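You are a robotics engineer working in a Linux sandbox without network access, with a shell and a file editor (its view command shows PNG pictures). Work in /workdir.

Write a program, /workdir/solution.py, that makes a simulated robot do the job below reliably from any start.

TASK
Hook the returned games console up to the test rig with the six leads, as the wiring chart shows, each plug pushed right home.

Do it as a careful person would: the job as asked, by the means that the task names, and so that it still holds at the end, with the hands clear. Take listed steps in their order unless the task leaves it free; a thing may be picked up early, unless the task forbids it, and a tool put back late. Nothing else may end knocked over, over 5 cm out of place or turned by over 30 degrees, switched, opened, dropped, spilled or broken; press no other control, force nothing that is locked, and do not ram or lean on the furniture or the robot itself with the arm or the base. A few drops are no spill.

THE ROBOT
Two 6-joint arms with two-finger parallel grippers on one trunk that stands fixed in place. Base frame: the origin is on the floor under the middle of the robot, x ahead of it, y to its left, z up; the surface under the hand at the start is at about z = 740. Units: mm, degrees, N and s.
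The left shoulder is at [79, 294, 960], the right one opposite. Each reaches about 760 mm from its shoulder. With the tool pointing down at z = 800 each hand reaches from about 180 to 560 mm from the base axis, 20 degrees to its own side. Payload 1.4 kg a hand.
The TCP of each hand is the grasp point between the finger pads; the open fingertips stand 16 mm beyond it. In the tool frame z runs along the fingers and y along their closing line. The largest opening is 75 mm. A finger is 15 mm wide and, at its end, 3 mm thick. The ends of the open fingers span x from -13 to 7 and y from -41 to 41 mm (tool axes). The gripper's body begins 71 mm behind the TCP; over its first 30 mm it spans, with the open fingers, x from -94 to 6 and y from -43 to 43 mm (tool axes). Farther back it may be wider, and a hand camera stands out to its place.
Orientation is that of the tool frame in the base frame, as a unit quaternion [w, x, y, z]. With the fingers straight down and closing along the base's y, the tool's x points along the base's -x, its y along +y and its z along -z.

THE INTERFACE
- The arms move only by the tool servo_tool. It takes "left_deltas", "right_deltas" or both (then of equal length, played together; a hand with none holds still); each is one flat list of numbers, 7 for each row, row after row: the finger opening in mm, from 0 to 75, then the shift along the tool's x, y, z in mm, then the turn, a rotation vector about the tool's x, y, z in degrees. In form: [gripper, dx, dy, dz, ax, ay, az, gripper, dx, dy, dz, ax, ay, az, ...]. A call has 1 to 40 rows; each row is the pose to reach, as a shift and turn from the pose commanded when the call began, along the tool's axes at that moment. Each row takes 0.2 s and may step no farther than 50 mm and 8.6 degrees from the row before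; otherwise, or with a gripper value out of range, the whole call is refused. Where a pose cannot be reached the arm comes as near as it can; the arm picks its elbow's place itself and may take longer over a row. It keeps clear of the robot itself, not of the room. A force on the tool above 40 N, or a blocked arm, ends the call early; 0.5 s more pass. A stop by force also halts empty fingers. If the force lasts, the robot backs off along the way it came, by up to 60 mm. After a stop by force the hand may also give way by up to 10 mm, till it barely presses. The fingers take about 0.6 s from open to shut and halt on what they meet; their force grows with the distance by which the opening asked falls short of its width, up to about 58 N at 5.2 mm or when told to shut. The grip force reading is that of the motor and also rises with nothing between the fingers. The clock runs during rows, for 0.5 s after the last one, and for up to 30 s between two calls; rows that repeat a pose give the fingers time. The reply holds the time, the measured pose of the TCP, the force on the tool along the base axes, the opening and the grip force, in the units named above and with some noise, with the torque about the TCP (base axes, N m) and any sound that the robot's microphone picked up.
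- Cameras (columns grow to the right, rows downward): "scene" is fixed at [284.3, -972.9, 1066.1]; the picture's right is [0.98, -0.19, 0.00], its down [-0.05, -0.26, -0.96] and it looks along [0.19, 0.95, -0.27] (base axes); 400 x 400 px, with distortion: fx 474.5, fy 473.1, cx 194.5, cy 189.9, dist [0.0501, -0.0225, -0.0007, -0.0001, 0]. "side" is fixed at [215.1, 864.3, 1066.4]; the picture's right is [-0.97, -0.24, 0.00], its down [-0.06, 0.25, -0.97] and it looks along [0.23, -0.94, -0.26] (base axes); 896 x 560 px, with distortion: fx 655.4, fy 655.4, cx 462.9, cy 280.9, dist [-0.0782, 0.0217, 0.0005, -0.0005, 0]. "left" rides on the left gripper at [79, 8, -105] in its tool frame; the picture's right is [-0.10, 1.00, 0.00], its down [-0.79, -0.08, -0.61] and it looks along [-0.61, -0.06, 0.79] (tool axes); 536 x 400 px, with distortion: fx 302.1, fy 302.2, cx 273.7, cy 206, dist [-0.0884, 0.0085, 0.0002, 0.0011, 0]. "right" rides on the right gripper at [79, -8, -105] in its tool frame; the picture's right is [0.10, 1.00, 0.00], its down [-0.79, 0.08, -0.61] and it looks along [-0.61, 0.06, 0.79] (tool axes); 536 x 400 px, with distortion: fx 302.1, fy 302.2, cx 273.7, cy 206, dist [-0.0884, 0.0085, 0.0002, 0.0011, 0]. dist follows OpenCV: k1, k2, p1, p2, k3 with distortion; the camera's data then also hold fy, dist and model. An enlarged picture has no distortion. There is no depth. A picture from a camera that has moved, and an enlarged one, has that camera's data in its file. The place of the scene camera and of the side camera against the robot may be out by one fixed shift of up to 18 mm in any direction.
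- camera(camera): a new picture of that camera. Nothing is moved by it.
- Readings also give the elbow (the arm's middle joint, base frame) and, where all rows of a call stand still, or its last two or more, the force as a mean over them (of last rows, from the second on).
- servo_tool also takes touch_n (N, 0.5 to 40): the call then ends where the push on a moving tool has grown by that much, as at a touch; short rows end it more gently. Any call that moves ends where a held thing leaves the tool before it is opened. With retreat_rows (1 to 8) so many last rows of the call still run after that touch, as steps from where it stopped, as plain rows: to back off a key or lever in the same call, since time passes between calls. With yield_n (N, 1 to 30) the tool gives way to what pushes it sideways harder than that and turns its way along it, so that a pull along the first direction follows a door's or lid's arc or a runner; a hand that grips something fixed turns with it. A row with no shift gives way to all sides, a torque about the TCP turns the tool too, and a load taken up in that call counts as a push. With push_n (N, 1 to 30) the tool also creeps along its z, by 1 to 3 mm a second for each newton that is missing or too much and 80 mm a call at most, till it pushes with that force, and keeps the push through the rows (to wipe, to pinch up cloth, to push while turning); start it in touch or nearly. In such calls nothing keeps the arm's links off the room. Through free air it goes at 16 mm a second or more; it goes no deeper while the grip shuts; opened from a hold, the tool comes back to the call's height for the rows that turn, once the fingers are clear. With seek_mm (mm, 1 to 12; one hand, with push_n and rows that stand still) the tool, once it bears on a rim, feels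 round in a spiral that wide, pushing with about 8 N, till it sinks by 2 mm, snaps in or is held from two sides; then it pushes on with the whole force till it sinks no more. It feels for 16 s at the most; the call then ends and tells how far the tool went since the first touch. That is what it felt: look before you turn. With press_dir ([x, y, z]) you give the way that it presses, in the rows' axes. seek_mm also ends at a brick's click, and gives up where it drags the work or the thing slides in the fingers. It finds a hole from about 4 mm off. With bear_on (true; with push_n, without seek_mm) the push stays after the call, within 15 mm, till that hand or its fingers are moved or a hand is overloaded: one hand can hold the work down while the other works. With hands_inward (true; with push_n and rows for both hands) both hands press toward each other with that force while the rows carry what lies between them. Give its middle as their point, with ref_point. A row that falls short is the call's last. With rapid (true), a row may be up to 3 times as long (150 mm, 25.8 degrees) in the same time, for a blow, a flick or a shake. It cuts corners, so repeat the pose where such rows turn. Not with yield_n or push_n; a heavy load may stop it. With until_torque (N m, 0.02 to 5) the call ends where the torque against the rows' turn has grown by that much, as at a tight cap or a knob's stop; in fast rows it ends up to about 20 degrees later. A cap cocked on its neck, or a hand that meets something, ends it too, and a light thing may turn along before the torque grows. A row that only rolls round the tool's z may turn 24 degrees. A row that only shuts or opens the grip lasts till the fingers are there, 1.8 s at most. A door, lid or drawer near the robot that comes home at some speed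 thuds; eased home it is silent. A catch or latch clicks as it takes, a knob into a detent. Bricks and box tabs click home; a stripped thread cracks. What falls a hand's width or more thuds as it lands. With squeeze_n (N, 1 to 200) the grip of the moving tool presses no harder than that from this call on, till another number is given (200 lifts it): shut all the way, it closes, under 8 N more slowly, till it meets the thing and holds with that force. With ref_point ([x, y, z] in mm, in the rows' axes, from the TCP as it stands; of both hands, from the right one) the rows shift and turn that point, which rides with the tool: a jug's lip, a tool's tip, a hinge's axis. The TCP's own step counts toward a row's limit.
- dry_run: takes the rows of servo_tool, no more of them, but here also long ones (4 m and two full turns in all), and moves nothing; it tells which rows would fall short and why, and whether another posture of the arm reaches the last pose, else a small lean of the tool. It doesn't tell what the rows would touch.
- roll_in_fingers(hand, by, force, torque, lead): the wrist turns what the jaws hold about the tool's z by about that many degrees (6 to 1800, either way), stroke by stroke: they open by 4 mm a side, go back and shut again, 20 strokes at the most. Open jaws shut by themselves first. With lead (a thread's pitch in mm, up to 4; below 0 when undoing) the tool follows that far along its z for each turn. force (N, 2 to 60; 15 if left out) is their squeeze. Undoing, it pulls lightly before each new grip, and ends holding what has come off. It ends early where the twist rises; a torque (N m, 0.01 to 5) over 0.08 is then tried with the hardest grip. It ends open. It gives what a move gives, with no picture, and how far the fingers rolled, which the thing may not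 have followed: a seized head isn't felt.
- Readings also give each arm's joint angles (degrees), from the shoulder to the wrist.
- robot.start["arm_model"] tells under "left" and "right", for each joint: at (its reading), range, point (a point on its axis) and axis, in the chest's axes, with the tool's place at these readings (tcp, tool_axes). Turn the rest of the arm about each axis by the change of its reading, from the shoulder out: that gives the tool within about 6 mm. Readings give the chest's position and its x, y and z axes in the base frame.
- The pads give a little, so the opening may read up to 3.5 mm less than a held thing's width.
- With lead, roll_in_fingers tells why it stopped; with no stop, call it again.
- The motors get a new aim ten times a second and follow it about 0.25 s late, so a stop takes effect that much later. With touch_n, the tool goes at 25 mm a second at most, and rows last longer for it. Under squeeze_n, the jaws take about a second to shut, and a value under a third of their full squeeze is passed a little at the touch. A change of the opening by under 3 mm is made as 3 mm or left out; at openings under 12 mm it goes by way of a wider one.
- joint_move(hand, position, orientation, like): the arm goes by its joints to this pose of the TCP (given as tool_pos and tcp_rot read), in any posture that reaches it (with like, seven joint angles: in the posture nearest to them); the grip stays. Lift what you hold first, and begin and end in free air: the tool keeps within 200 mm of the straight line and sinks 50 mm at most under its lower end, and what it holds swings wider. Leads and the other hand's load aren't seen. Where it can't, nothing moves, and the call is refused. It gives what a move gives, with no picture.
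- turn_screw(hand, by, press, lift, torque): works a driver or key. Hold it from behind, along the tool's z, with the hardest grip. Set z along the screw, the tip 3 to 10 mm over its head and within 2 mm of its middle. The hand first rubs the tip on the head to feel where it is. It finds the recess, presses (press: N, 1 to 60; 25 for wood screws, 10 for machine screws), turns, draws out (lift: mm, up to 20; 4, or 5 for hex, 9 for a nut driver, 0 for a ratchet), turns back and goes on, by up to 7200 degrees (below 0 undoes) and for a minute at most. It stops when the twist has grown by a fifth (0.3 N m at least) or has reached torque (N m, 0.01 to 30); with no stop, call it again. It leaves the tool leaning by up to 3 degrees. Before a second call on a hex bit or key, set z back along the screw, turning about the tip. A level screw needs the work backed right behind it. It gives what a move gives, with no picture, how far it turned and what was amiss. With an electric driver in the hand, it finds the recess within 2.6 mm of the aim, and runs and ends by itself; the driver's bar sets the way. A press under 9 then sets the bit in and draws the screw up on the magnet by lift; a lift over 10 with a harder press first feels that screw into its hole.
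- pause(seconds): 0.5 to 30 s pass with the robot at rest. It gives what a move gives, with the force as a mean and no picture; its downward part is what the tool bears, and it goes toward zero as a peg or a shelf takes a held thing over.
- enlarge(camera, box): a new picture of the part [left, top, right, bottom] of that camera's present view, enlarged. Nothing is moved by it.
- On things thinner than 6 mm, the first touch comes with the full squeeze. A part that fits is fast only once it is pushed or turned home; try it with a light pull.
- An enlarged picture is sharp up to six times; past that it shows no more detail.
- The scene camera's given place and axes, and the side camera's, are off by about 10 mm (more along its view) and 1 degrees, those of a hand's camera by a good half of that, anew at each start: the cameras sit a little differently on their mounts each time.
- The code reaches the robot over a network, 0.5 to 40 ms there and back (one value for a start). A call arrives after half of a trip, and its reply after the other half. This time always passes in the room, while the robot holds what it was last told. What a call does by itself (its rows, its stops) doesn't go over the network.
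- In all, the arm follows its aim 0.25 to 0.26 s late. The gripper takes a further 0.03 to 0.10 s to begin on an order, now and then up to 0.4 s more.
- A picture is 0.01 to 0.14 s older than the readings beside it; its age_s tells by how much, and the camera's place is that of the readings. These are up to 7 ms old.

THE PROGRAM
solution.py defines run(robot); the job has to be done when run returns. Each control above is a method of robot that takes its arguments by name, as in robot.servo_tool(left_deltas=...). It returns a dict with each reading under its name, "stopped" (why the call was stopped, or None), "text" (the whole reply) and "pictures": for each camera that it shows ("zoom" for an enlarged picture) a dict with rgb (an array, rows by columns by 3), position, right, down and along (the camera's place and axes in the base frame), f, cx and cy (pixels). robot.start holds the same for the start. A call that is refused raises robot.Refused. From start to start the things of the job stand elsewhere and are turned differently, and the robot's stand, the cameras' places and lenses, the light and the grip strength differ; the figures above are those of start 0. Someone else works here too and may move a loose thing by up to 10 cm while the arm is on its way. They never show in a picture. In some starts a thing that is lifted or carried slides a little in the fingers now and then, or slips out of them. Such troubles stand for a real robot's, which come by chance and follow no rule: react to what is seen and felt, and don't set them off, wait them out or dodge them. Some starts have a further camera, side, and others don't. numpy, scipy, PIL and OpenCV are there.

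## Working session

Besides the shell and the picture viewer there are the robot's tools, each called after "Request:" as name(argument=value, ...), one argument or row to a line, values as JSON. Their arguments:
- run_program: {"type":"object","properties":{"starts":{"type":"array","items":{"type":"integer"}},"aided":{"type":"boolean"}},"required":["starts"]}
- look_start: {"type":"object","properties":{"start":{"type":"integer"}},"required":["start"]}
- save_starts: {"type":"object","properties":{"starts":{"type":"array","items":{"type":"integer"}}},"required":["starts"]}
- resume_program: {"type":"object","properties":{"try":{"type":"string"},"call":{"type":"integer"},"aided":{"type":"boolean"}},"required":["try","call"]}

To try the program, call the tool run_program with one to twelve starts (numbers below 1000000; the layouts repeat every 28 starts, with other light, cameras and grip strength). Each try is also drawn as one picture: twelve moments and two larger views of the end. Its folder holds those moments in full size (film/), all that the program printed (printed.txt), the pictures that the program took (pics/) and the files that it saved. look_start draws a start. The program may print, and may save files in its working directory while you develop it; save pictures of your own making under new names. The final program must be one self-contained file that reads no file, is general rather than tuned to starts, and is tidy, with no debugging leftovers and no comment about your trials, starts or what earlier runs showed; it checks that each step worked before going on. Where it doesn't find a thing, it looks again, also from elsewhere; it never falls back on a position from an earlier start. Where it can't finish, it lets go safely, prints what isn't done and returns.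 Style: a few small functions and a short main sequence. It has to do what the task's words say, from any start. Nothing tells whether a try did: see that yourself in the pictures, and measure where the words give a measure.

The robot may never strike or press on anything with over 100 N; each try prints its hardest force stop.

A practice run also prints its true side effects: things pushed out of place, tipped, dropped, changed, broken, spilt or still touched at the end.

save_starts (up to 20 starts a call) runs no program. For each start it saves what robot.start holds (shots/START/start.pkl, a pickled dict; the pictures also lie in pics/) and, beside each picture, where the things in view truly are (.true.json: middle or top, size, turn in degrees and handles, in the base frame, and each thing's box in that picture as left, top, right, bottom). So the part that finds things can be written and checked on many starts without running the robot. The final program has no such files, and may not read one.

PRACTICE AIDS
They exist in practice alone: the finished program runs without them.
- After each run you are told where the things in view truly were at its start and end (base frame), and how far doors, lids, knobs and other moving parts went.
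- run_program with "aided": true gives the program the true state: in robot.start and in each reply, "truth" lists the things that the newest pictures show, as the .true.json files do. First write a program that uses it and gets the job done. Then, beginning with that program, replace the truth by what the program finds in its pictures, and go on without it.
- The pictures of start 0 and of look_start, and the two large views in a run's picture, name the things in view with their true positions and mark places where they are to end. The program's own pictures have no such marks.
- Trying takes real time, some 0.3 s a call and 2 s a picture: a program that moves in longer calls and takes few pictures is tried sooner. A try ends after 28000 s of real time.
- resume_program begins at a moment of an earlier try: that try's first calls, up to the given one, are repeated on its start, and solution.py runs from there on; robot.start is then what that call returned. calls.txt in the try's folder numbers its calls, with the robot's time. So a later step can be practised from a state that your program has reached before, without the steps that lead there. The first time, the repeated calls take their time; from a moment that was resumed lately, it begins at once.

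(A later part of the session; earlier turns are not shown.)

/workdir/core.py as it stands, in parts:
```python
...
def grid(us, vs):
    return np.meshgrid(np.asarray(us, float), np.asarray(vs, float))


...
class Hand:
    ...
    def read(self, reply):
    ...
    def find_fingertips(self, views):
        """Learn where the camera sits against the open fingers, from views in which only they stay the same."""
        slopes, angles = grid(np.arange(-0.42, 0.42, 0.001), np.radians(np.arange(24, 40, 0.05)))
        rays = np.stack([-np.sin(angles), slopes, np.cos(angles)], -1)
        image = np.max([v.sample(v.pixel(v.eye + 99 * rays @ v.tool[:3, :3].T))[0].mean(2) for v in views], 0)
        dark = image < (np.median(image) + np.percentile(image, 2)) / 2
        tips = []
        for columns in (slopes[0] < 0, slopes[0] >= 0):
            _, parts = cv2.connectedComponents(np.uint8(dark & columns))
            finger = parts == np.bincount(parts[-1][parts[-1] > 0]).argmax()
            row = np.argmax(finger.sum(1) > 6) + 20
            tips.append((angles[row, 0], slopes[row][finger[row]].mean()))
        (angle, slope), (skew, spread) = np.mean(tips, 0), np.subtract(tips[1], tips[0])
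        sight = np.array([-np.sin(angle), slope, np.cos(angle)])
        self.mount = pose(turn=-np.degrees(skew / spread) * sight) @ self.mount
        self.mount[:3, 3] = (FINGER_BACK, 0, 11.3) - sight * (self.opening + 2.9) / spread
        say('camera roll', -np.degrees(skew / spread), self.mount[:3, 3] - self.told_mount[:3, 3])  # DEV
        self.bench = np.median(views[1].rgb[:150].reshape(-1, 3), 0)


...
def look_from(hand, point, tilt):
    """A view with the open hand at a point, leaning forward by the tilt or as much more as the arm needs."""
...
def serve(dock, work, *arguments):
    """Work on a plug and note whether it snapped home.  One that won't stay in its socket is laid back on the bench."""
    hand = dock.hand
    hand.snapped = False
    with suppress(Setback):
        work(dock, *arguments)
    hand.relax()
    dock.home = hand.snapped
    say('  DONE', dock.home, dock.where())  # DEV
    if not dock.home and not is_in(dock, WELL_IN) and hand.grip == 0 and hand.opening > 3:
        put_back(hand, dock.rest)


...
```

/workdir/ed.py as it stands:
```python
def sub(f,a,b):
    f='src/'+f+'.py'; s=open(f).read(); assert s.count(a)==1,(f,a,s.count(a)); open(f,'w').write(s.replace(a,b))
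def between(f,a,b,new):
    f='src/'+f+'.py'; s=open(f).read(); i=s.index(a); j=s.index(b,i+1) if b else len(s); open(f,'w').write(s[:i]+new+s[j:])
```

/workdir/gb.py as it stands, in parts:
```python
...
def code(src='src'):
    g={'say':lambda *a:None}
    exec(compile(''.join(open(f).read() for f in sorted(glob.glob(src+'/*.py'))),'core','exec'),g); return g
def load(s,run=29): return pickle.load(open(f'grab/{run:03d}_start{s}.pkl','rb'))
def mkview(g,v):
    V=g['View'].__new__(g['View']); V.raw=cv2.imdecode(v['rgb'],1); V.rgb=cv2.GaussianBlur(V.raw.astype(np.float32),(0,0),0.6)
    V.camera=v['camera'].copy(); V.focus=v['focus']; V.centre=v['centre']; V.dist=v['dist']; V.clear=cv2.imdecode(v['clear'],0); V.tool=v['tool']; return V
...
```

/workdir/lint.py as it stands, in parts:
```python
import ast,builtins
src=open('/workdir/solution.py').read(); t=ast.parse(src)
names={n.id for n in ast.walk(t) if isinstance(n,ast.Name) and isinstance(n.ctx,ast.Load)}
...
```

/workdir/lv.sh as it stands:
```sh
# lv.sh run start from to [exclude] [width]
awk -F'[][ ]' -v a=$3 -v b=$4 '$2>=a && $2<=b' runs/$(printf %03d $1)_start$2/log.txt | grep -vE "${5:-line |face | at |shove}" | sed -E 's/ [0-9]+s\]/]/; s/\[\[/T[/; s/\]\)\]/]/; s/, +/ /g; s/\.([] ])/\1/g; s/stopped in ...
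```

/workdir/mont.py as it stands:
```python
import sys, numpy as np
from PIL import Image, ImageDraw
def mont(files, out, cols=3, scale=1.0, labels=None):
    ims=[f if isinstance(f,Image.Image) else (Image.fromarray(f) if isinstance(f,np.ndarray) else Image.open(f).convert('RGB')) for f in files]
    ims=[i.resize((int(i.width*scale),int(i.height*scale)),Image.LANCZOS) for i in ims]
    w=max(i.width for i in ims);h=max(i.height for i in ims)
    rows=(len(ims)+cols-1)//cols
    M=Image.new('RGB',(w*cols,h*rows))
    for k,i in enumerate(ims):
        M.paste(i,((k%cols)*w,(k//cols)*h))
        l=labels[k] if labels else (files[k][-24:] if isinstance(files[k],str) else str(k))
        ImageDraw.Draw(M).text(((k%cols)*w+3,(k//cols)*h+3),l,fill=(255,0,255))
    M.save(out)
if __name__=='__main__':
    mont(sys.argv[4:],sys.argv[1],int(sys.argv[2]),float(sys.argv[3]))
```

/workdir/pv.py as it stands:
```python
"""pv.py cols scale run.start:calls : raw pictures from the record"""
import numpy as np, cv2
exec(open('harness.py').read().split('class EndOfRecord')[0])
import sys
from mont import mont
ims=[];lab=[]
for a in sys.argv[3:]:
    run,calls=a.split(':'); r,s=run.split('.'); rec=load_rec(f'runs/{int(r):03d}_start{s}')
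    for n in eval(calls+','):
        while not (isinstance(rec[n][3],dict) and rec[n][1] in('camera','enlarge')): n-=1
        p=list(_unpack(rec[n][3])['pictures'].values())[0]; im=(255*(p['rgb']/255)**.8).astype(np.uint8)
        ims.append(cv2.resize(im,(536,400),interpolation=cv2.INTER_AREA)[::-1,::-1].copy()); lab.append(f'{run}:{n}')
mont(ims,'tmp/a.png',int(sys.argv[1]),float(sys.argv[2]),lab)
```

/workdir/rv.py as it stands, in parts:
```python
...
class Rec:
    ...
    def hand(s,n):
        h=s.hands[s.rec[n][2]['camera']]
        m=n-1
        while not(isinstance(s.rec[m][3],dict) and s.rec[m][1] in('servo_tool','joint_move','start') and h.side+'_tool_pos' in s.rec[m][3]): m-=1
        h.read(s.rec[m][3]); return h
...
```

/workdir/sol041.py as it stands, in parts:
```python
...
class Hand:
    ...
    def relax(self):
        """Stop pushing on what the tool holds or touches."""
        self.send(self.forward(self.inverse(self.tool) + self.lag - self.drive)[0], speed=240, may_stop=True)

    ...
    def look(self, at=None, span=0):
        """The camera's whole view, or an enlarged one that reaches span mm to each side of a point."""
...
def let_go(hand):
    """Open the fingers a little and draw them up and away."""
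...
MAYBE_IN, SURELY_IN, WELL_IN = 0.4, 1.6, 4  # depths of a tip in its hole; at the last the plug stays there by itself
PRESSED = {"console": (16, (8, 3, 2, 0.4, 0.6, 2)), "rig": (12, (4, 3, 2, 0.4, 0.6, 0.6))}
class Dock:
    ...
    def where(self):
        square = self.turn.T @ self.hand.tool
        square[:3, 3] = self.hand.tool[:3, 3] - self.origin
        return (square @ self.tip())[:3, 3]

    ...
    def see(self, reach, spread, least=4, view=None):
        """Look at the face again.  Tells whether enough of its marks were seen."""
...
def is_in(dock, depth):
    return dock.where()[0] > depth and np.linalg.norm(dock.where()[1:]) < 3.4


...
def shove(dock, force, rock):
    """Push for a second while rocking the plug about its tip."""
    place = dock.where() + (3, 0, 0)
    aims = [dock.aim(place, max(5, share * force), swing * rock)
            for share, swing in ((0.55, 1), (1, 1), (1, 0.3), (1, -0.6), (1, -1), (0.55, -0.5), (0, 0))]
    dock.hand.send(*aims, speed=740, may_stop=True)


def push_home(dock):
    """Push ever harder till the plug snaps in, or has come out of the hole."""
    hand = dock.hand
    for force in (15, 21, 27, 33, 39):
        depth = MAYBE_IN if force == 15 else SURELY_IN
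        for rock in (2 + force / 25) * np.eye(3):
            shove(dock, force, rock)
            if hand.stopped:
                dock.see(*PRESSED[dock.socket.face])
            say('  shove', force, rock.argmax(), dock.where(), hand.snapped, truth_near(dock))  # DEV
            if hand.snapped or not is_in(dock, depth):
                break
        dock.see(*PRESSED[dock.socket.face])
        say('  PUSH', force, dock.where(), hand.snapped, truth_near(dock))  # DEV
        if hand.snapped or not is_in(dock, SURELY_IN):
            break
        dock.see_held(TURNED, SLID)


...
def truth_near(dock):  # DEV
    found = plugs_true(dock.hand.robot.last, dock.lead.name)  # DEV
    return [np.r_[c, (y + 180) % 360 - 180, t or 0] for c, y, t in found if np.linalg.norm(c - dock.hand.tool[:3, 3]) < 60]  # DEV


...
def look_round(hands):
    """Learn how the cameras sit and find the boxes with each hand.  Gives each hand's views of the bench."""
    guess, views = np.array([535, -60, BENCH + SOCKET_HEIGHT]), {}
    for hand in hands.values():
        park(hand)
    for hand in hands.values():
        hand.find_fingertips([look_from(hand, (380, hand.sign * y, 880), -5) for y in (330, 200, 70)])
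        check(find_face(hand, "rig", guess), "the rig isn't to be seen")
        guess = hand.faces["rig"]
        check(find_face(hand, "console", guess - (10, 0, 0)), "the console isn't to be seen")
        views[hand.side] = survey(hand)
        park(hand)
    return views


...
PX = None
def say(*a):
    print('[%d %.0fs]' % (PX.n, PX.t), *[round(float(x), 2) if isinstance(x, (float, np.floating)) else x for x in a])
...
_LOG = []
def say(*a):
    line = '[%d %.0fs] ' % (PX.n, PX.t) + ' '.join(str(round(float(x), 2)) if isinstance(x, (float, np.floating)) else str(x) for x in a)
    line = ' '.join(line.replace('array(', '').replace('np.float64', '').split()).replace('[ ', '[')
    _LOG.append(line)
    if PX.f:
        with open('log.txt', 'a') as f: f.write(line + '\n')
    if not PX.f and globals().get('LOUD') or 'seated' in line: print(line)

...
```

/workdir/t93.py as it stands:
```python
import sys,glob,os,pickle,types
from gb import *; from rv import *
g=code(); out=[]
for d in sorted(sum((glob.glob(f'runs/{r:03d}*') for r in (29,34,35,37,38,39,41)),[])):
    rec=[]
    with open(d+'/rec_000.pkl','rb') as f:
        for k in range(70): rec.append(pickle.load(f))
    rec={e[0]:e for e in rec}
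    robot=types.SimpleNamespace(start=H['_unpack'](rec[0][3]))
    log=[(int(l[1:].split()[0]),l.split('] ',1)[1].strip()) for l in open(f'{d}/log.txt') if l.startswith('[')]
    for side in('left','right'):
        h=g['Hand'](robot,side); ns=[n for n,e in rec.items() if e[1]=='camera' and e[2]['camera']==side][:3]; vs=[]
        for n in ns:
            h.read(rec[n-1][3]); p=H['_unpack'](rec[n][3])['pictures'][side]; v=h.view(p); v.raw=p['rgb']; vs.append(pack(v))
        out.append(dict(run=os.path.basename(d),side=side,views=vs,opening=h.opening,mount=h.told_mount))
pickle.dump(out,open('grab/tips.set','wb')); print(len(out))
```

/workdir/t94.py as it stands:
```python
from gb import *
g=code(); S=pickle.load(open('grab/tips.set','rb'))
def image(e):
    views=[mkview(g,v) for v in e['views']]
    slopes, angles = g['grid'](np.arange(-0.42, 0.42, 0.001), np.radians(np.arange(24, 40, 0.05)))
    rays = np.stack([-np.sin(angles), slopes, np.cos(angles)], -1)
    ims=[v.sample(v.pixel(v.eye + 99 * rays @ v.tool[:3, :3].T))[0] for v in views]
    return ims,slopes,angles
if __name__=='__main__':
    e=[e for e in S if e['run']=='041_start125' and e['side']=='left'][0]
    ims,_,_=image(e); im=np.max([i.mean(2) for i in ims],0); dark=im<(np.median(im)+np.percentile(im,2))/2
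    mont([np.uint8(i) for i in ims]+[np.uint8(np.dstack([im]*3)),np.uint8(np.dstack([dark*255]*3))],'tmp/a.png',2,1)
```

View /workdir/tmp/a.png

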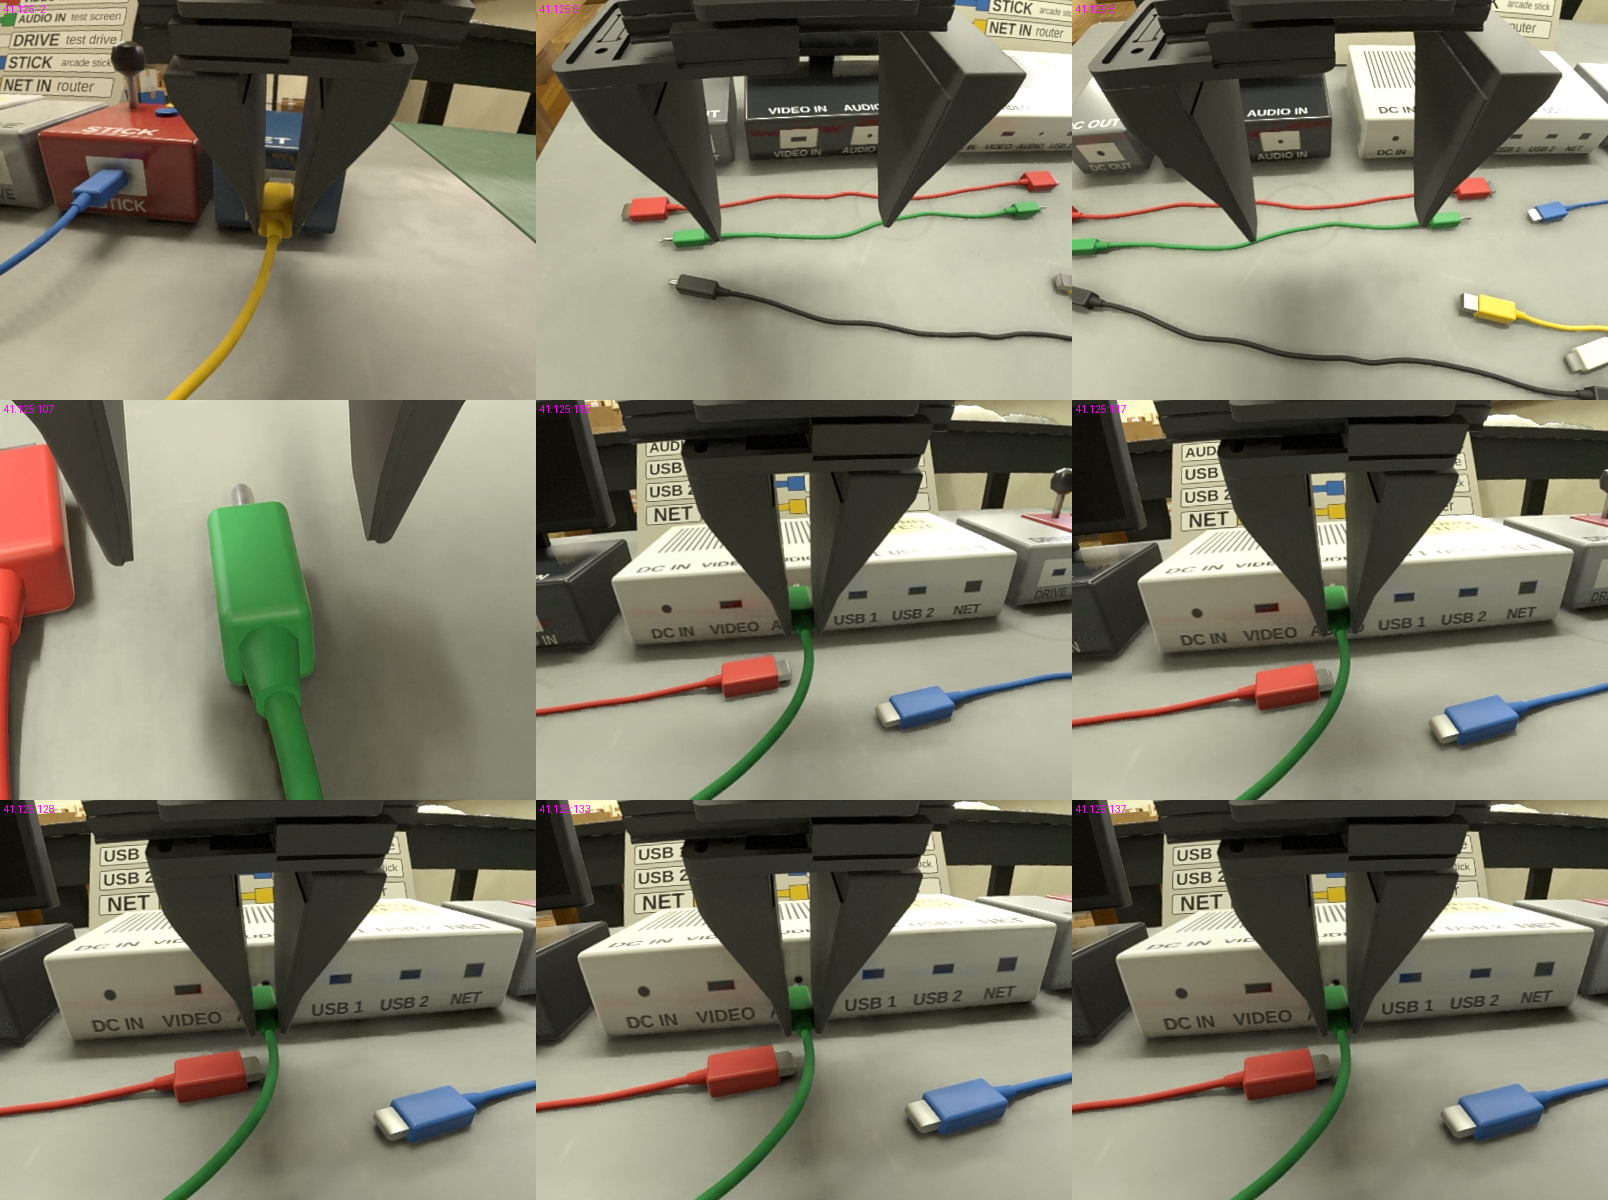

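```bash
cd /workdir && python3 - <<'E'
s=open('t93.py').read()
s=s.replace("""    rec=[]
    with open(d+'/rec_000.pkl','rb') as f:
        for k in range(70): rec.append(pickle.load(f))
""","""    rec=H['load_rec'](d)[:120]
""")
open('t93.py','w').write(s)
E
python3 t93.py && python3 t94.py
```

```text
168
```

View /workdir/tmp/a.png

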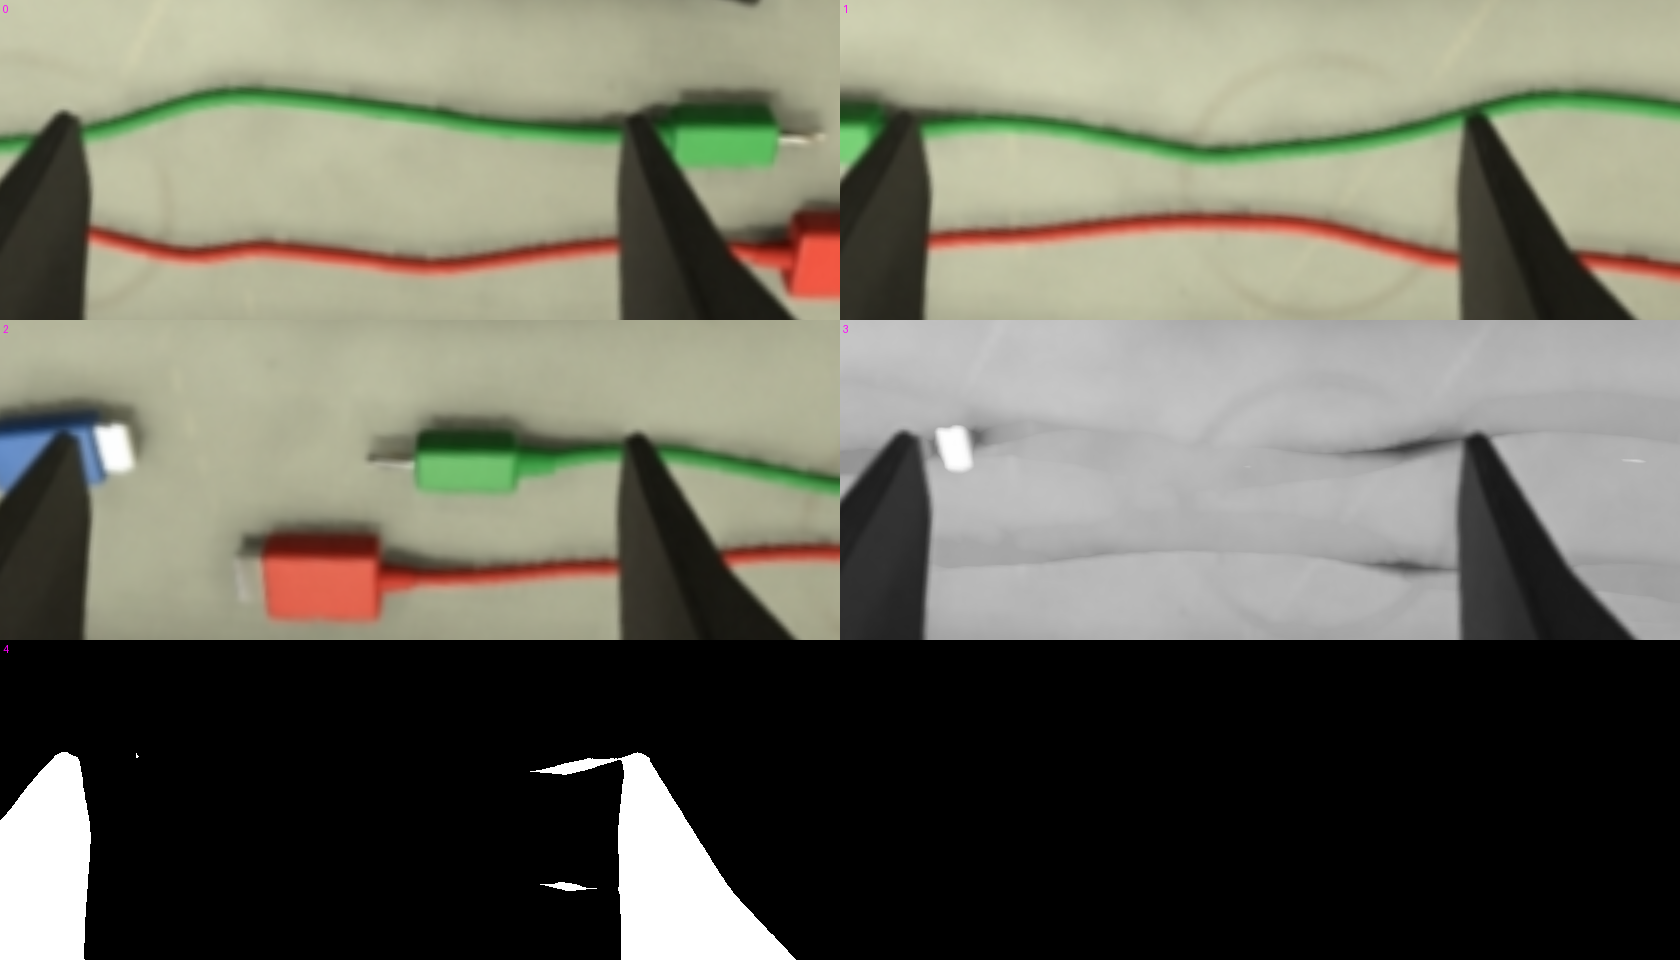

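```bash
cd /workdir && cat > t95.py <<'E'
from t94 import *
def tips(ims,slopes,angles,mode):
    image=np.max([i.mean(2) if mode<2 else i.max(2) for i in ims],0)
    dark = image < (np.median(image) + np.percentile(image, 2)) / 2
    if mode: dark=cv2.morphologyEx(np.uint8(dark),cv2.MORPH_OPEN,np.ones((51,1)))>0
    t=[]
    for columns in (slopes[0] < 0, slopes[0] >= 0):
        _, parts = cv2.connectedComponents(np.uint8(dark & columns))
        finger = parts == np.bincount(parts[-1][parts[-1] > 0]).argmax()
        row = np.argmax(finger.sum(1) > 6) + 20
        t.append((angles[row, 0], slopes[row][finger[row]].mean(),finger[row].sum()))
    (angle, slope,_), (skew, spread,_) = np.mean(t, 0), np.subtract(t[1], t[0])
    sight = np.array([-np.sin(angle), slope, np.cos(angle)])
    return np.r_[(6.5, 0, 11.3) - sight * (75 + 2.9) / spread,np.degrees(skew/spread),t[0][2],t[1][2]]
R=[]
for e in S:
    a=image(e); r=np.array([tips(*a,m) for m in range(3)]); R.append(r)
    if abs(r[1:,:4]-r[0,:4]).max()>0.35: print(e['run'],e['side'],np.round(r[0,4:]),np.round(r[1]-r[0],2),np.round(r[2]-r[0],2))
R=np.array(R); np.set_printoptions(precision=2)
print(np.median(R[:,2]-R[:,0],0),np.std(R[:,2]-R[:,1],0)); print(np.percentile(R[:,1,4:],[0,2,50,98,100],axis=0))
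E
python3 t95.py
```

```text
029_start66 right [33. 39.] [0. 0. 0. 0. 0. 0.] [-0.1 -0.   0.4  0.1  1.   2. ]
035_start46 right [34. 38.] [0. 0. 0. 0. 0. 0.] [-0.1 -0.   0.4  0.2 -1.   2. ]
037_start33 left [33. 30.] [0. 0. 0. 0. 0. 0.] [ 0.1  0.1  0.4 -0.5  4.   0. ]
039_start130 right [33. 36.] [0. 0. 0. 0. 0. 0.] [-0.1 -0.   0.4  0.2 -1.   2. ]
041_start125 left [43. 54.] [ -3.6  -2.6   6.1  -0.    0.  -20. ] [ -3.6  -2.6   6.   -0.   -3.  -20. ]
[0. 0. 0. 0. 0. 0.] [0.04 0.02 0.09 0.07 0.7  0.57]
[[13.   30.  ]
 [23.04 30.  ]
 [35.   36.  ]
 [43.   41.  ]
 [44.   44.  ]]
```

```bash
cd /workdir && cat >> t95.py <<'E'
o=np.argsort(R[:,1,4])[:6]; print([(S[i]['run'],S[i]['side'],R[i,1,4:]) for i in o]); ims=[]
for i in o:
    a=image(S[i])[0]; im=np.max([x.mean(2) for x in a],0); dark=im<(np.median(im)+np.percentile(im,2))/2
    x=np.uint8(np.max(a,0)); cs,_=cv2.findContours(np.uint8(dark),cv2.RETR_LIST,cv2.CHAIN_APPROX_NONE); cv2.drawContours(x,cs,-1,(255,0,0),1); ims.append(x)
mont(ims,'tmp/a.png',2,0.9,[S[i]['run']+S[i]['side'] for i in o])
E
python3 t95.py | tail -1
```

```text
[('034_start69', 'left', array([13., 31.])), ('038_start69', 'left', array([14., 32.])), ('029_start69', 'left', array([15., 32.])), ('039_start123', 'left', array([21., 33.])), ('034_start87', 'right', array([27., 40.])), ('034_start86', 'right', array([28., 36.]))]
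```

View /workdir/tmp/a.png

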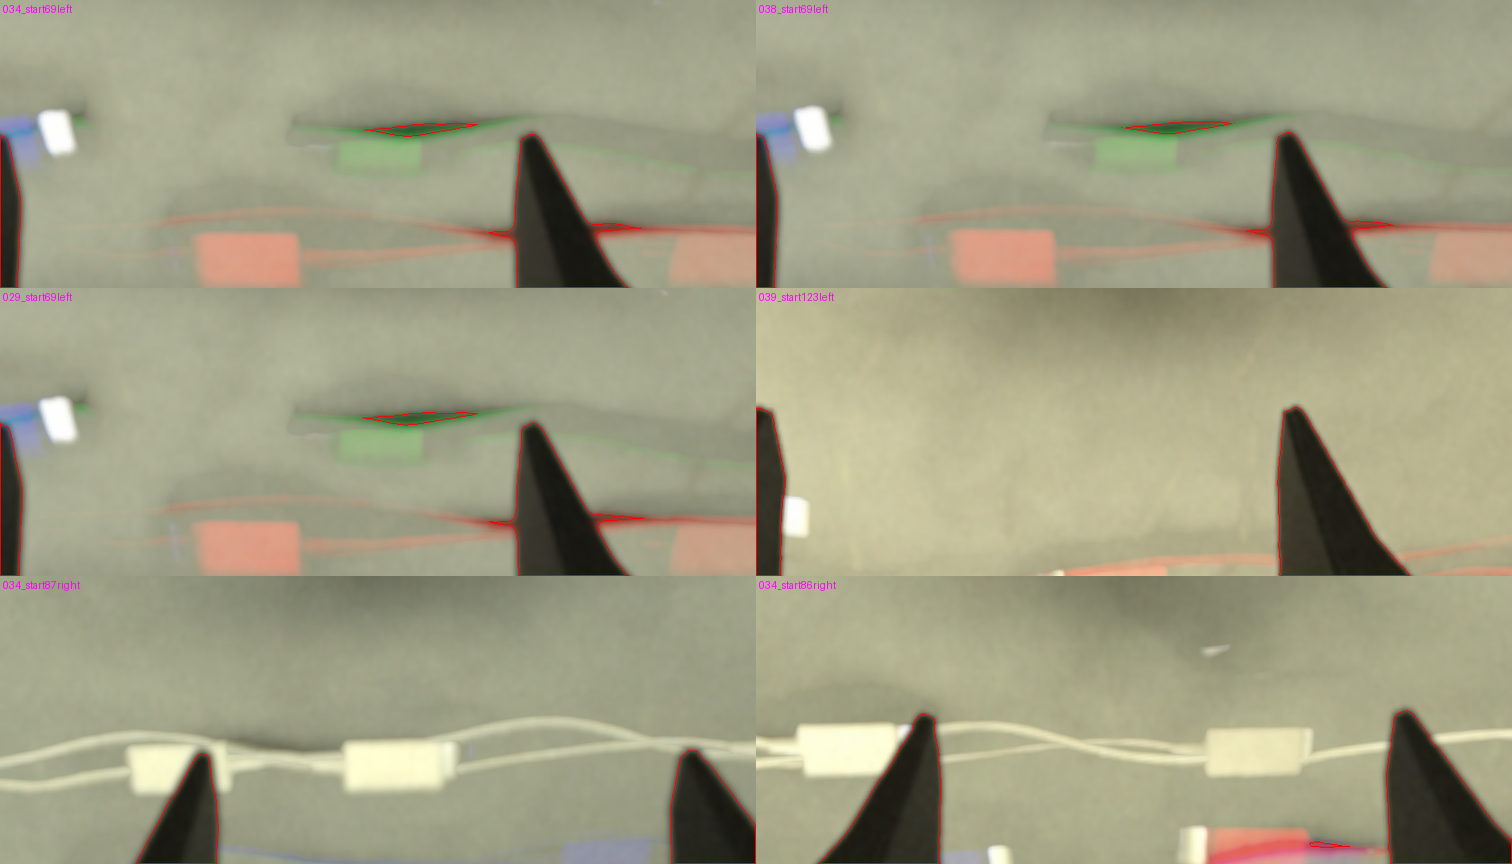

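```bash
cd /workdir && cat > tmp/e.py <<'E'
from ed import *
sub('e_hand','''grid(np.arange(-0.42, 0.42, 0.001), np.radians(np.arange(24, 40, 0.05)))''','''grid(np.arange(-0.55, 0.55, 0.001), np.radians(np.arange(20, 44, 0.05)))''')
sub('e_hand','''        dark = image < (np.median(image) + np.percentile(image, 2)) / 2
''','''        dark = np.uint8(image < (np.percentile(image, 60) + np.percentile(image, 4)) / 2)
        dark = cv2.morphologyEx(dark, cv2.MORPH_OPEN, np.ones((51, 1)))
''')
sub('e_hand','''cv2.connectedComponents(np.uint8(dark & columns))''','''cv2.connectedComponents(dark * columns)''')
sub('z_main','''[look_from(hand, (380, hand.sign * y, 880), -5) for y in (330, 200, 70)]''','''[look_from(hand, (x, hand.sign * y, 880), -5) for x, y in ((355, 330), (380, 200), (368, 70))]''')
E
PYTHONPATH=. python3 tmp/e.py; cat > t96.py <<'E'
from gb import *; import types
new,old=code(),code('src_old9'); S=pickle.load(open('grab/tips.set','rb')); R=[]
for e in S:
    r=[]
    for g in (old,new):
        h=types.SimpleNamespace(mount=e['mount'].copy(),told_mount=e['mount'],opening=e['opening'])
        g['Hand'].find_fingertips(h,[mkview(g,v) for v in e['views']]); r.append(h.mount)
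    d=np.r_[r[1][:3,3]-r[0][:3,3],new['offset'](*r)[3:]]; R.append(d)
    if abs(d).max()>0.4: print(e['run'],e['side'],d,r[1][:3,3]-e['mount'][:3,3])
    e['m']=r[1][:3,3]-(6.5,0,11.3)
np.set_printoptions(precision=2); print(np.median(R,0),np.percentile(np.abs(R),90,axis=0))
m=np.array([e['m'] for e in S]); print(np.percentile(np.degrees(np.arctan2(m[:,0],-m[:,2])),[0,50,100]),np.percentile(m[:,1]/np.hypot(m[:,0],m[:,2]),[0,50,100]))
E
python3 t96.py
```

```text
029_start69 left [-2.   0.6  2.8  0.   0.  -0.3] [-3.5  9.   7.1]
034_start107 left [-0.7  0.3  1.1  0.  -0.   0. ] [-4.5  5.7  8.8]
034_start69 left [-2.   0.6  2.7  0.   0.  -0.3] [-3.3  9.4  7. ]
038_start69 left [-2.   0.6  2.7  0.   0.  -0.3] [-3.1  9.3  6.8]
039_start123 left [-1.3  0.4  1.9  0.   0.  -0.1] [-4.7  8.   6.1]
041_start125 left [-3.6 -2.6  6.1 -0.  -0.   0. ] [-4.1  2.2  0.6]
[ 0. -0.  0.  0.  0.  0.] [0.1  0.04 0.15 0.   0.01 0.09]
[28.73 32.48 36.58] [-0.11  0.01  0.13]
```

```bash
cd /workdir && cat > t97.py <<'E'
import sys
from gb import *; from rv import *
for a in sys.argv[1:]:
    d,name,y=a.split(':'); last=None; out=[]
    for e in H['load_rec']('runs/'+d):
        if not isinstance(e[3],dict) or e[1] not in('camera','enlarge'): continue
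        t=e[3].get('truth'); t=t['things'] if isinstance(t,dict) else t or []
        for x in t:
            if x['name']==name+' plug' and abs(x['centre'][1]-float(y))<8 and x['centre'][0]>500:
                k=(*x['centre'],x.get('yaw',0)+90,x.get('tilt'))
                if k!=last: out.append(f'{e[0]}:'+','.join(f'{v:.0f}' for v in k)); last=k
    print(a,' '.join(out[-14:]))
E
python3 t97.py 041_start135:green:187 041_start132:black:267 041_start122:blue:-303; sh lv.sh 41 135 195 215 'line|face' 150; sh lv.sh 41 132 595 610 'line|face' 150;  sh lv.sh 41 121 440 500 'line|face|held' 150 | head -60
```

```text
041_start135:green:187 185:509,188,782,0,88 190:504,187,776,0,90 195:503,187,775,0,90 200:503,187,774,-1,90 202:517,187,774,0,91 205:521,187,774,0,89 253:521,187,774,0,90 341:521,187,774,1,90
041_start132:black:267 584:509,267,782,0,90 588:503,267,774,0,91 590:513,267,773,0,91 593:517,267,774,0,91
041_start122:blue:-303 600:510,-306,782,0,89 604:504,-306,775,0,90 606:512,-305,774,0,89 611:514,-305,775,-1,88 614:518,-305,776,0,86 621:518,-305,775,-1,86 665:518,-305,775,-1,87 672:518,-304,775,-1,88 679:518,-304,774,-2,89 727:518,-304,774,-2,90 730:518,-304,774,-3,90 742:518,-304,774,-3,91 744:518,-303,774,-4,91
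[195] at [-6.1 -0.2 0.8] T[503 187 775 0 90]
[200] at [-5.9 -0.2 -0.3] T[503 187 774 -1 90]
[203] held [0.1 0 0.1 -0.1 -0.2 0 ] 1.0 w -0.9
[203] PECK (0 0) [8.4 0.4 -0 ] T[517 187 774 0 91]
[204] HEARD servo_tool snap
[204] shove 15 0 [11.3 0.2 -0.6] True T[521 187 774 0 89]
[205] PUSH 15 [13 0.5 -0.2] True T[521 187 774 0 89]
[206] DONE True [11.3 -0.2 -0.2]
[211] INSPECT AUDIO True [-0.9 0.5 0.4 1.4 0 0.5] 0.96 hole None
[214] INSPECT AUDIO IN True [-1.5 0.4 0.3 1.9 0.2 0.4] 0.95 hole None
[599] INSPECT DC IN True [-0.3 0.3 -0.1 -0.9 0.5 -0.8] 0.93 hole None
[602] INSPECT DC OUT True [-1.3 0.3 -0.7 0.6 0.5 -0.2] 0.76 hole None
[606] INSPECT USB 2 False empty 0.98
[609] INSPECT STICK False empty 0.98
[444] at [-6.3 0.3 -0.1] T[504 72 774 0 89]
[447] PECK (0 0) [4.7 0.5 0.9] T[516 72 774 0 89]
[448] shove 15 0 [4.3 -0.4 -0.1] False T[516 72 775 -1 88]
[449] shove 15 1 [4.4 -0.3 -0.4] False T[516 72 775 0 89]
[450] shove 15 2 [4.1 -0.5 -0.4] False T[516 72 775 -1 88]
[451] PUSH 15 [5.8 0.3 0.4] False T[516 72 775 -1 88]
[453] shove 21 0 [6.3 0.4 0.2] False T[516 72 775 0 88]
[454] shove 21 1 [6.6 0.2 0.8] False T[516 72 775 0 88]
[455] shove 21 2 [6.2 0.4 0.6] False T[516 72 775 -1 88]
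[456] PUSH 21 [5.1 0.7 0.5] False T[516 72 775 -1 88]
[458] STOP row 4 (left hand): the force on the tool passed its limit at 40 N (the readings are from after the stop)
[459] shove 27 0 [6.2 0.6 0.4] False T[516 72 775 0 88]
[460] STOP row 4 (left hand): the force on the tool passed its limit at 40 N (the readings are from after the stop)
[461] shove 27 1 [5.3 0.7 0.3] False T[516 72 775 0 87]
[462] STOP row 6 (left hand): the arm was blocked (hand on something outside)
[463] shove 27 2 [5.8 0.3 0.3] False T[515 72 775 0 87]
[464] PUSH 27 [5.9 0.6 0.4] False T[515 72 775 0 87]
[466] STOP row 6 (left hand): the force on the tool passed its limit at 40 N (the readings are from after the stop)
[467] shove 33 0 [6.4 0.6 0.1] False T[516 73 775 0 88]
[468] STOP row 5 (left hand): the force on the tool passed its limit at 42 N (the readings are from after the stop)
[469] shove 33 1 [6 0.8 0.1] False T[516 73 775 -1 87]
[470] STOP row 6 (left hand): the arm was blocked (hand on something outside)
[471] shove 33 2 [6.1 0.6 0.6] False T[515 73 775 0 87]
[472] PUSH 33 [6.5 1.4 1.1] False T[515 73 775 0 87]
[474] STOP row 5 (left hand): the force on the tool passed its limit at 46 N (the readings are from after the stop)
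[475] shove 39 0 [6.9 0.6 0.3] False T[517 74 775 -1 88]
[476] STOP row 5 (left hand): the force on the tool passed its limit at 48 N (the readings are from after the stop)
[477] shove 39 1 [6.9 0.5 0.1] False T[515 74 775 -1 87]
[478] STOP row 6 (left hand): the arm was blocked (hand on something outside)
[479] shove 39 2 [7.9 0.6 0.9] False T[515 74 775 0 88]
[480] PUSH 39 [8.3 1.4 1.4] False T[515 74 775 0 88]
[482] DONE False [7.4 0.8 0.3]
[488] INSPECT DC IN False [-1.4 0.2 -1 0.2 0.5 -1.7] 0.66 hole None
[488] == again DC IN 8.62
[488] plan DC IN 25 0
[492] at [9.3 -0.1 1.2] T[515 75 775 -2 88]
[496] at [7.9 -0.1 0.3] T[515 76 774 -3 90]
[498] HEARD servo_tool snap
[498] shove 15 0 [15.1 2.9 1.1] True T[520 75 774 0 90]
[499] PUSH 15 [10.7 0.6 1.1] True T[520 75 774 0 90]
[500] DONE True [9.5 -1 0.9]
```

```bash
cd /workdir && rm -rf tmp/src_keep && cp -r src tmp/src_keep && python3 - <<'E'
s=open('/workdir/sol041.py').read()
s=s.replace('''        if hand.snapped or not is_in(dock, SURELY_IN):
            break
''','''        if hand.snapped and PX.live:
            for f in (15, 22, 30):
                shove(dock, f, np.zeros(3)); say('  AFTER', f, dock.where(), truth_near(dock)); dock.see(*PRESSED[dock.socket.face]); say('  AFTER', f, dock.where(), truth_near(dock))
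            hand.relax(); let_go(hand); hand.look(); print(_LOG[-12:], truth_near(dock)); raise SystemExit
        if hand.snapped or not is_in(dock, SURELY_IN):
            break
''')
open('/workdir/solution.py','w').write(s+"REPLAY=('/workdir/runs/041_start135',205)\n")
E
python3 -m py_compile solution.py
```

```text
(no output)
```

Request:
resume_program(
  try="041_start135",
  call=205,
  aided=true,
)

```text
start 135: the program ran to its end; ended at 308 s after 10 calls; force stops 0; side effects: none; picture: runs/042_start135/film.png
truly, at the start (base frame, mm): black lead middle [332.0, 192.0, 742.0]; black plug middle [379.0, 395.0, 746.0], turned -13.0 degrees; black plug middle [285.0, -12.0, 746.0], turned 167.0 degrees; red lead middle [477.0, 202.0, 742.0]; red plug middle [477.0, 410.0, 746.0], turned 0.0 degrees; red plug middle [476.0, -5.0, 746.0], turned 180.0 degrees; green lead middle [433.0, 197.0, 743.0]; green plug middle [429.0, 365.0, 746.0], turned 1.0 degrees; green plug middle [437.0, 29.0, 746.0], turned -179.0 degrees; white lead middle [440.0, -267.0, 742.0]; white plug middle [444.0, -104.0, 745.0], turned -1.0 degrees; white plug middle [436.0, -431.0, 745.0], turned 179.0 degrees; blue lead middle [493.0, -336.0, 742.0]; blue plug middle [482.0, -128.0, 745.0], turned 3.0 degrees; blue plug middle [504.0, -544.0, 745.0], turned -177.0 degrees; yellow lead middle [329.0, -219.0, 742.0]
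truly, at the end (base frame, mm): black lead middle [332.0, 192.0, 742.0]; black plug middle [379.0, 395.0, 746.0], turned -13.0 degrees; black plug middle [285.0, -12.0, 746.0], turned 167.0 degrees; red lead middle [475.0, 218.0, 742.0]; red plug middle [477.0, 424.0, 746.0], turned 5.0 degrees; red plug middle [473.0, 12.0, 746.0], turned -176.0 degrees; green lead middle [442.0, 87.0, 763.0]; green plug middle [523.0, 187.0, 774.0], turned -90.0 degrees; green plug middle [509.0, -21.0, 774.0], turned -92.0 degrees; white lead middle [440.0, -267.0, 742.0]; white plug middle [444.0, -104.0, 745.0], turned -1.0 degrees; white plug middle [436.0, -431.0, 745.0], turned 179.0 degrees; blue lead middle [493.0, -336.0, 742.0]; blue plug middle [482.0, -128.0, 745.0], turned 3.0 degrees; blue plug middle [504.0, -544.0, 745.0], turned -177.0 degrees; yellow lead middle [329.0, -219.0, 742.0]
['[205 268s] PUSH 15 [13. 0.5 -0.2] True [[521., 187., 774., 0., 89.])]', '[206 300s] AFTER 15 [14.7 0.7 0.1] [[523., 187., 774., 0., 89.])]', '[207 300s] face [0.3 0.1 0.4 -0.2 -0.1 0.1] 18', '[207 300s] AFTER 15 [14.5 0.6 -0.3] [[523., 187., 774., 0., 89.])]', '[208 302s] STOP stopped in row 6 (left hand): the arm was blocked; the commanded pose is now the measured one []', '[208 302s] AFTER 22 [12.7 0.3 -0.7] [[523., 187., 774., 0., 89.])]', '[209 302s] face [-2.1 -0.1 -0.2 -0.1 0.2 -0.1] 18', '[209 302s] AFTER 22 [14.8 0.4 -0.4] [[523., 187., 774., 0., 89.])]', '[210 304s] STOP stopped in row 6 (left hand): the arm was blocked; the commanded pose is now the measured one []', '[210 304s] AFTER 30 [15.2 0.7 0.4] [[523., 187., 774., 0., 89.])]', '[211 304s] face [0.8 0.2 0.7 -0. 0.3 0. ] 18', '[211 304s] AFTER 30 [14.4 0.4 -0.2] [[523., 187., 774., 0., 89.])]'] []
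```

```bash
cd /workdir && cat > tmp/e.py <<'E'
from ed import *
sub('h_dock','''        work(dock, *arguments)
    hand.relax()
''','''        work(dock, *arguments)
    if hand.snapped:
        shove(dock, 18, np.zeros(3))  # a plug may snap in a little short of its stop
    hand.relax()
''')
E
PYTHONPATH=. python3 tmp/e.py; sh lv.sh 41 139 615 700 'line|face|hold|INSP' 150; sh lv.sh 41 121 524 572 'line|face|hold|INSP' 150; sh lv.sh 41 132 156 303 'line|face|INSP|tail|plan|try|plug|rolled' 150
```

```text
[617] black [(1.85 289 71 100) (1.57 511 408 95) (1.1 511 192 -80) (0.94 525 102 89)]
[617] try black [290 71.3] 100.0
[620] rolled 0.74 [-1.1 -0.3 -0.5 -1.6 -1.2 -0.6] 0.81
[620] plug [301.1 63 753.7] 82.99 -1 [-2.4 -2.9 3.1 -1 0.7 -12 ] 0.74
[620] tail 0.24 3 0.43
[620] FAILED find_plug what lies there isn't the plug
[620] try black [512 408.5] 95.0
[623] rolled 0.48 [-4.9 3.3 5.5 -3.9 -0.6 0.6] 0.5
[623] plug [532.3 397.3 750.1] 95.45 -1 [11.8 3.4 -0.6 -1.7 1.2 0.5] 0.48
[623] tail 0.96 4 0.43
[623] FAILED find_plug what lies there isn't the plug
[623] try black [511 192.8] -80.0
[626] rolled 0.52 [6.1 -1.1 -5.2 14.3 0.3 1.6] 0.53
[626] plug [546.2 162.6 747.5] -82.94 3 [12.3 2.1 -3.2 3.8 -1 -12.9] 0.52
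[626] tail 0.57 4 0.03
[626] FAILED find_plug what lies there isn't the plug
[626] try black [525 102.3] 90.0
[629] rolled 0.67 [-4.4 7.9 8.7 -38.7 -0.9 -2.1] 0.68
[629] plug [540.1 85.4 741.2] 93.22 -3 [-3.4 -3.4 -9.5 -2.9 -4 13.1] 0.67
[629] tail 0.0 3 0.29
[629] FAILED find_plug what lies there isn't the plug
[629] FAILED connect no loose plug is to be seen
[653] black [(1.41 292 66 100) (0.96 381 314 65) (0.87 442 360 45) (0.8 520 -8 89)]
[653] try black [293 66.3] 100.0
[656] rolled 0.5 [-2.9 2.8 -7.2 5.1 -0.3 3.8] 0.46
[656] plug [300.4 53.6 749.5] 109.33 3 [-3.7 -4.4 -1.3 3.7 0.4 4.3] 0.5
[656] tail 0.0 2 0.43
[656] FAILED find_plug what lies there isn't the plug
[656] try black [381.8 314.2] 65.0
[659] rolled 0.44 [-1.4 -0.1 1.2 2.1 -2 0.1] 0.45
[659] plug [399.3 318.5 755.7] 51.26 1 [11.3 -14.1 5 1.2 -2.6 -13.7] 0.44
[659] FAILED find_plug no plug is seen there
[659] try black [442.2 360 ] 45.0
[662] rolled 0.35 [2.8 -1 5.6 14.1 0.2 -1.9] 0.33
[662] plug [458.9 365.6 748.6] 34.63 -2 [-3.7 -7.9 -2.2 -2.4 2.9 -15.3] 0.35
[662] FAILED find_plug no plug is seen there
[662] try black [520.5 -8.4] 90.0
[665] rolled 0.64 [-0.5 0.7 -1.3 8.2 0.2 2.1] 0.68
[665] plug [531.9 -19.3 754.1] 82.23 2 [-10.9 -11.4 3.3 2.8 -2.3 -7.7] 0.64
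[665] tail 0.42 0 0.0
[665] FAILED find_plug what lies there isn't the plug
[665] FAILED connect no loose plug is to be seen
[689] black [(2.21 288 75 95) (0.88 439 359 45) (0.81 285 24 -95) (0.75 375 312 70)]
[689] try black [288.5 76 ] 95.0
[692] rolled 0.76 [0.3 -0 0.7 -1.2 -0.5 -0.6] 0.74
[692] plug [301.3 62.5 753.3] 82.88 0 [-3.3 -6.8 2.7 -0.5 -0.1 -17.1] 0.76
[692] tail 0.18 3 0.86
[695] plug [299.9 32.4 751.1] -98.11 2 [8.1 1.2 0.5 2.5 -0.5 -3.1] 1.0
[695] tail 1.0 4 0.0
[697] plug [297.2 30.9 748.6] -99.25 0 [1.8 -2.6 -2.3 -1.7 -1.6 -1.1] 0.9
[697] == black DC IN [297.2 30.9] -99.25
[697] plan DC IN 25 0
[699] plug [295.8 33.5 750.2] -98.34 2 [-2.2 -1.8 1.6 1.2 0.1 0.9] 0.95
[700] down -7 0.64 0.15 room 193.19
[526] black [(3.53 381 381 75) (1.63 355 155 130) (0.9 504 70 95) (0.74 511 -21 95)]
[526] try black [381.6 381.5] 75.0
[529] rolled 0.42 [3.7 0.7 5.4 -12 -1.5 0.2] 0.47
[529] plug [393.2 368.1 758 ] 76.88 -3 [-9.9 -14.6 3.3 -3.8 -1.1 1.8] 0.42
[529] FAILED find_plug no plug is seen there
[529] try black [355.5 155.2] 130.0
[532] rolled 0.26 [-1.6 -1.3 2.3 -9.7 0.3 -4 ] 0.35
[532] plug [381 153.8 754.4] 135.15 -2 [-17.5 -18.7 -0.3 -2.2 -0.4 5.1] 0.26
[532] FAILED find_plug no plug is seen there
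[532] try black [504.6 70.4] 95.0
[535] rolled 0.52 [21.1 24.9 22.7 2.2 -2 2.3] 0.67
[535] plug [526.6 78.2 760.3] -175.22 2 [-2.4 -5.7 5.7 2.2 1 -5.2] 0.52
[535] tail 0.16 2 1.0
[538] rolled 0.36 [-3.5 1.2 1.8 3.2 2 -0.9] 0.55
[538] plug [535.5 63.7 765.8] 16.09 0 [-24.3 -15.4 4.8 2.7 -1 11.3] 0.36
[538] FAILED find_plug no plug is seen there
[538] try black [511.8 -21.6] 95.0
[541] rolled 0.48 [-1.1 -5.1 -3 36.9 -1.2 -6.1] 0.75
[541] plug [530.1 -32.6 756.7] 98.32 1 [-12.6 -17.3 2.1 1.9 0.7 3.3] 0.48
[541] tail 0.56 0 0.0
[541] FAILED find_plug what lies there isn't the plug
[541] FAILED connect no loose plug is to be seen
[565] black [(3.83 393 393 75) (1.38 360 159 130) (0.84 512 406 95) (0.66 358 218 119)]
[565] try black [393.5 393.2] 75.0
[568] plug [411.8 425 753.8] 77.42 -5 [6.9 0.2 -0.6 -5.3 -2.6 2.3] 1.0
[568] tail 1.0 3 0.0
[570] plug [408.8 425.3 751.2] 77.21 -5 [-0.5 3.2 -2.3 -0.1 0.2 -0.2] 1.0
[570] == black DC OUT [408.8 425.3] 77.21
[570] plan DC OUT 25 0
[572] plug [404.7 423.5 751 ] 77.28 -4 [-2.7 3.7 0.2 0.5 -0.3 0 ] 0.99
[156] == red VIDEO IN [494.3 271.1] 68.25
[156] hold -4 (0 0 25) 13.89
[159] down -7 -0.32 5.08 room 13.89
[160] down 5 -0.69 11.08 room 13.89
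[160] CROWDED something is in the fingers' way
[161] hold -4 (0 0 25) 13.89
[164] hold -4 (0 0 25) 13.91
[166] hold 22 (0 0 25) 32.67
[166] PULL red [483.6 245.3] [483.6 220.2] 0 23.23 25.24 -36.89 -32.78
[169] down -7 -4.11 5.55 room 32.67
[170] down 5 -2.14 1.35 room 32.67
[171] width -18.7
[171] flat 0 1.0 0.99
[198] red [(9.63 483 257 70) (1.04 417 103 -109) (1.0 425 -57 -55) (0.92 370 5 130)]
[198] hold -4 (0 0 25) 23.77
[201] hold -4 (0 0 25) 21.17
[203] == red VIDEO IN [486.6 254.7] 69.22
[203] hold -4 (0 0 25) 21.31
[206] down -7 -0.78 5.15 room 21.31
[207] down 5 -0.8 11.15 room 21.31
[207] CROWDED something is in the fingers' way
[208] hold -4 (0 0 25) 21.31
[211] hold -4 (0 0 25) 22.03
[213] hold 32 (0 0 25) 43.91
[213] PULL red [476.1 229.2] [421.1 229.2] 0 17.09 37.93 -34.53 -31.31
[217] down -7 0.47 -0.0 room 43.91
[218] down 5 0.49 3.6 room 43.91
[219] width -19.7
[219] flat -1 1.0 0.81
[246] red [(8.25 436 256 65) (1.33 362 52 -105) (1.02 412 -53 -50) (0.55 360 1 135)]
[246] hold -4 (0 0 25) 72.54
[249] hold -4 (0 0 25) 70.38
[251] == red VIDEO IN [439.3 253.9] 62.3
[251] hold -4 (0 0 25) 70.71
[254] down -7 0.84 4.64 room 70.71
[255] down 5 0.67 10.34 room 70.71
[255] CROWDED something is in the fingers' way
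[256] hold -4 (0 0 25) 70.71
[259] hold -4 (0 0 25) 73.6
[261] hold 12 (0 0 25) 89.55
[261] PULL red [423 231.6] [398 231.5] 0 36.19 32.43 -37.1 -33.73
[264] down -7 -0.82 3.89 room 89.55
[265] down 5 -0.87 10.19 room 89.55
[266] width -21.0
[266] flat 0 1.0 0.33
[293] red [(5.58 396 262 75) (1.21 379 -24 -85) (1.1 359 41 105) (0.69 493 -95 -30)]
[293] hold -4 (0 0 25) 109.77
[296] hold -4 (0 0 25) 98.3
[298] == red VIDEO IN [406.9 261.1] 74.27
[298] hold -4 (0 0 25) 99.33
[301] down -7 -0.78 4.99 room 99.33
[302] down 5 -3.36 0.29 room 99.33
[303] width -0.6
```

```bash
cd /workdir && python3 pv.py 4 0.8 41.139:619,620,655,656,694,695 41.121:509,511,567,568 41.132:156,160,203,207,251,298
```

```text
(no output)
```

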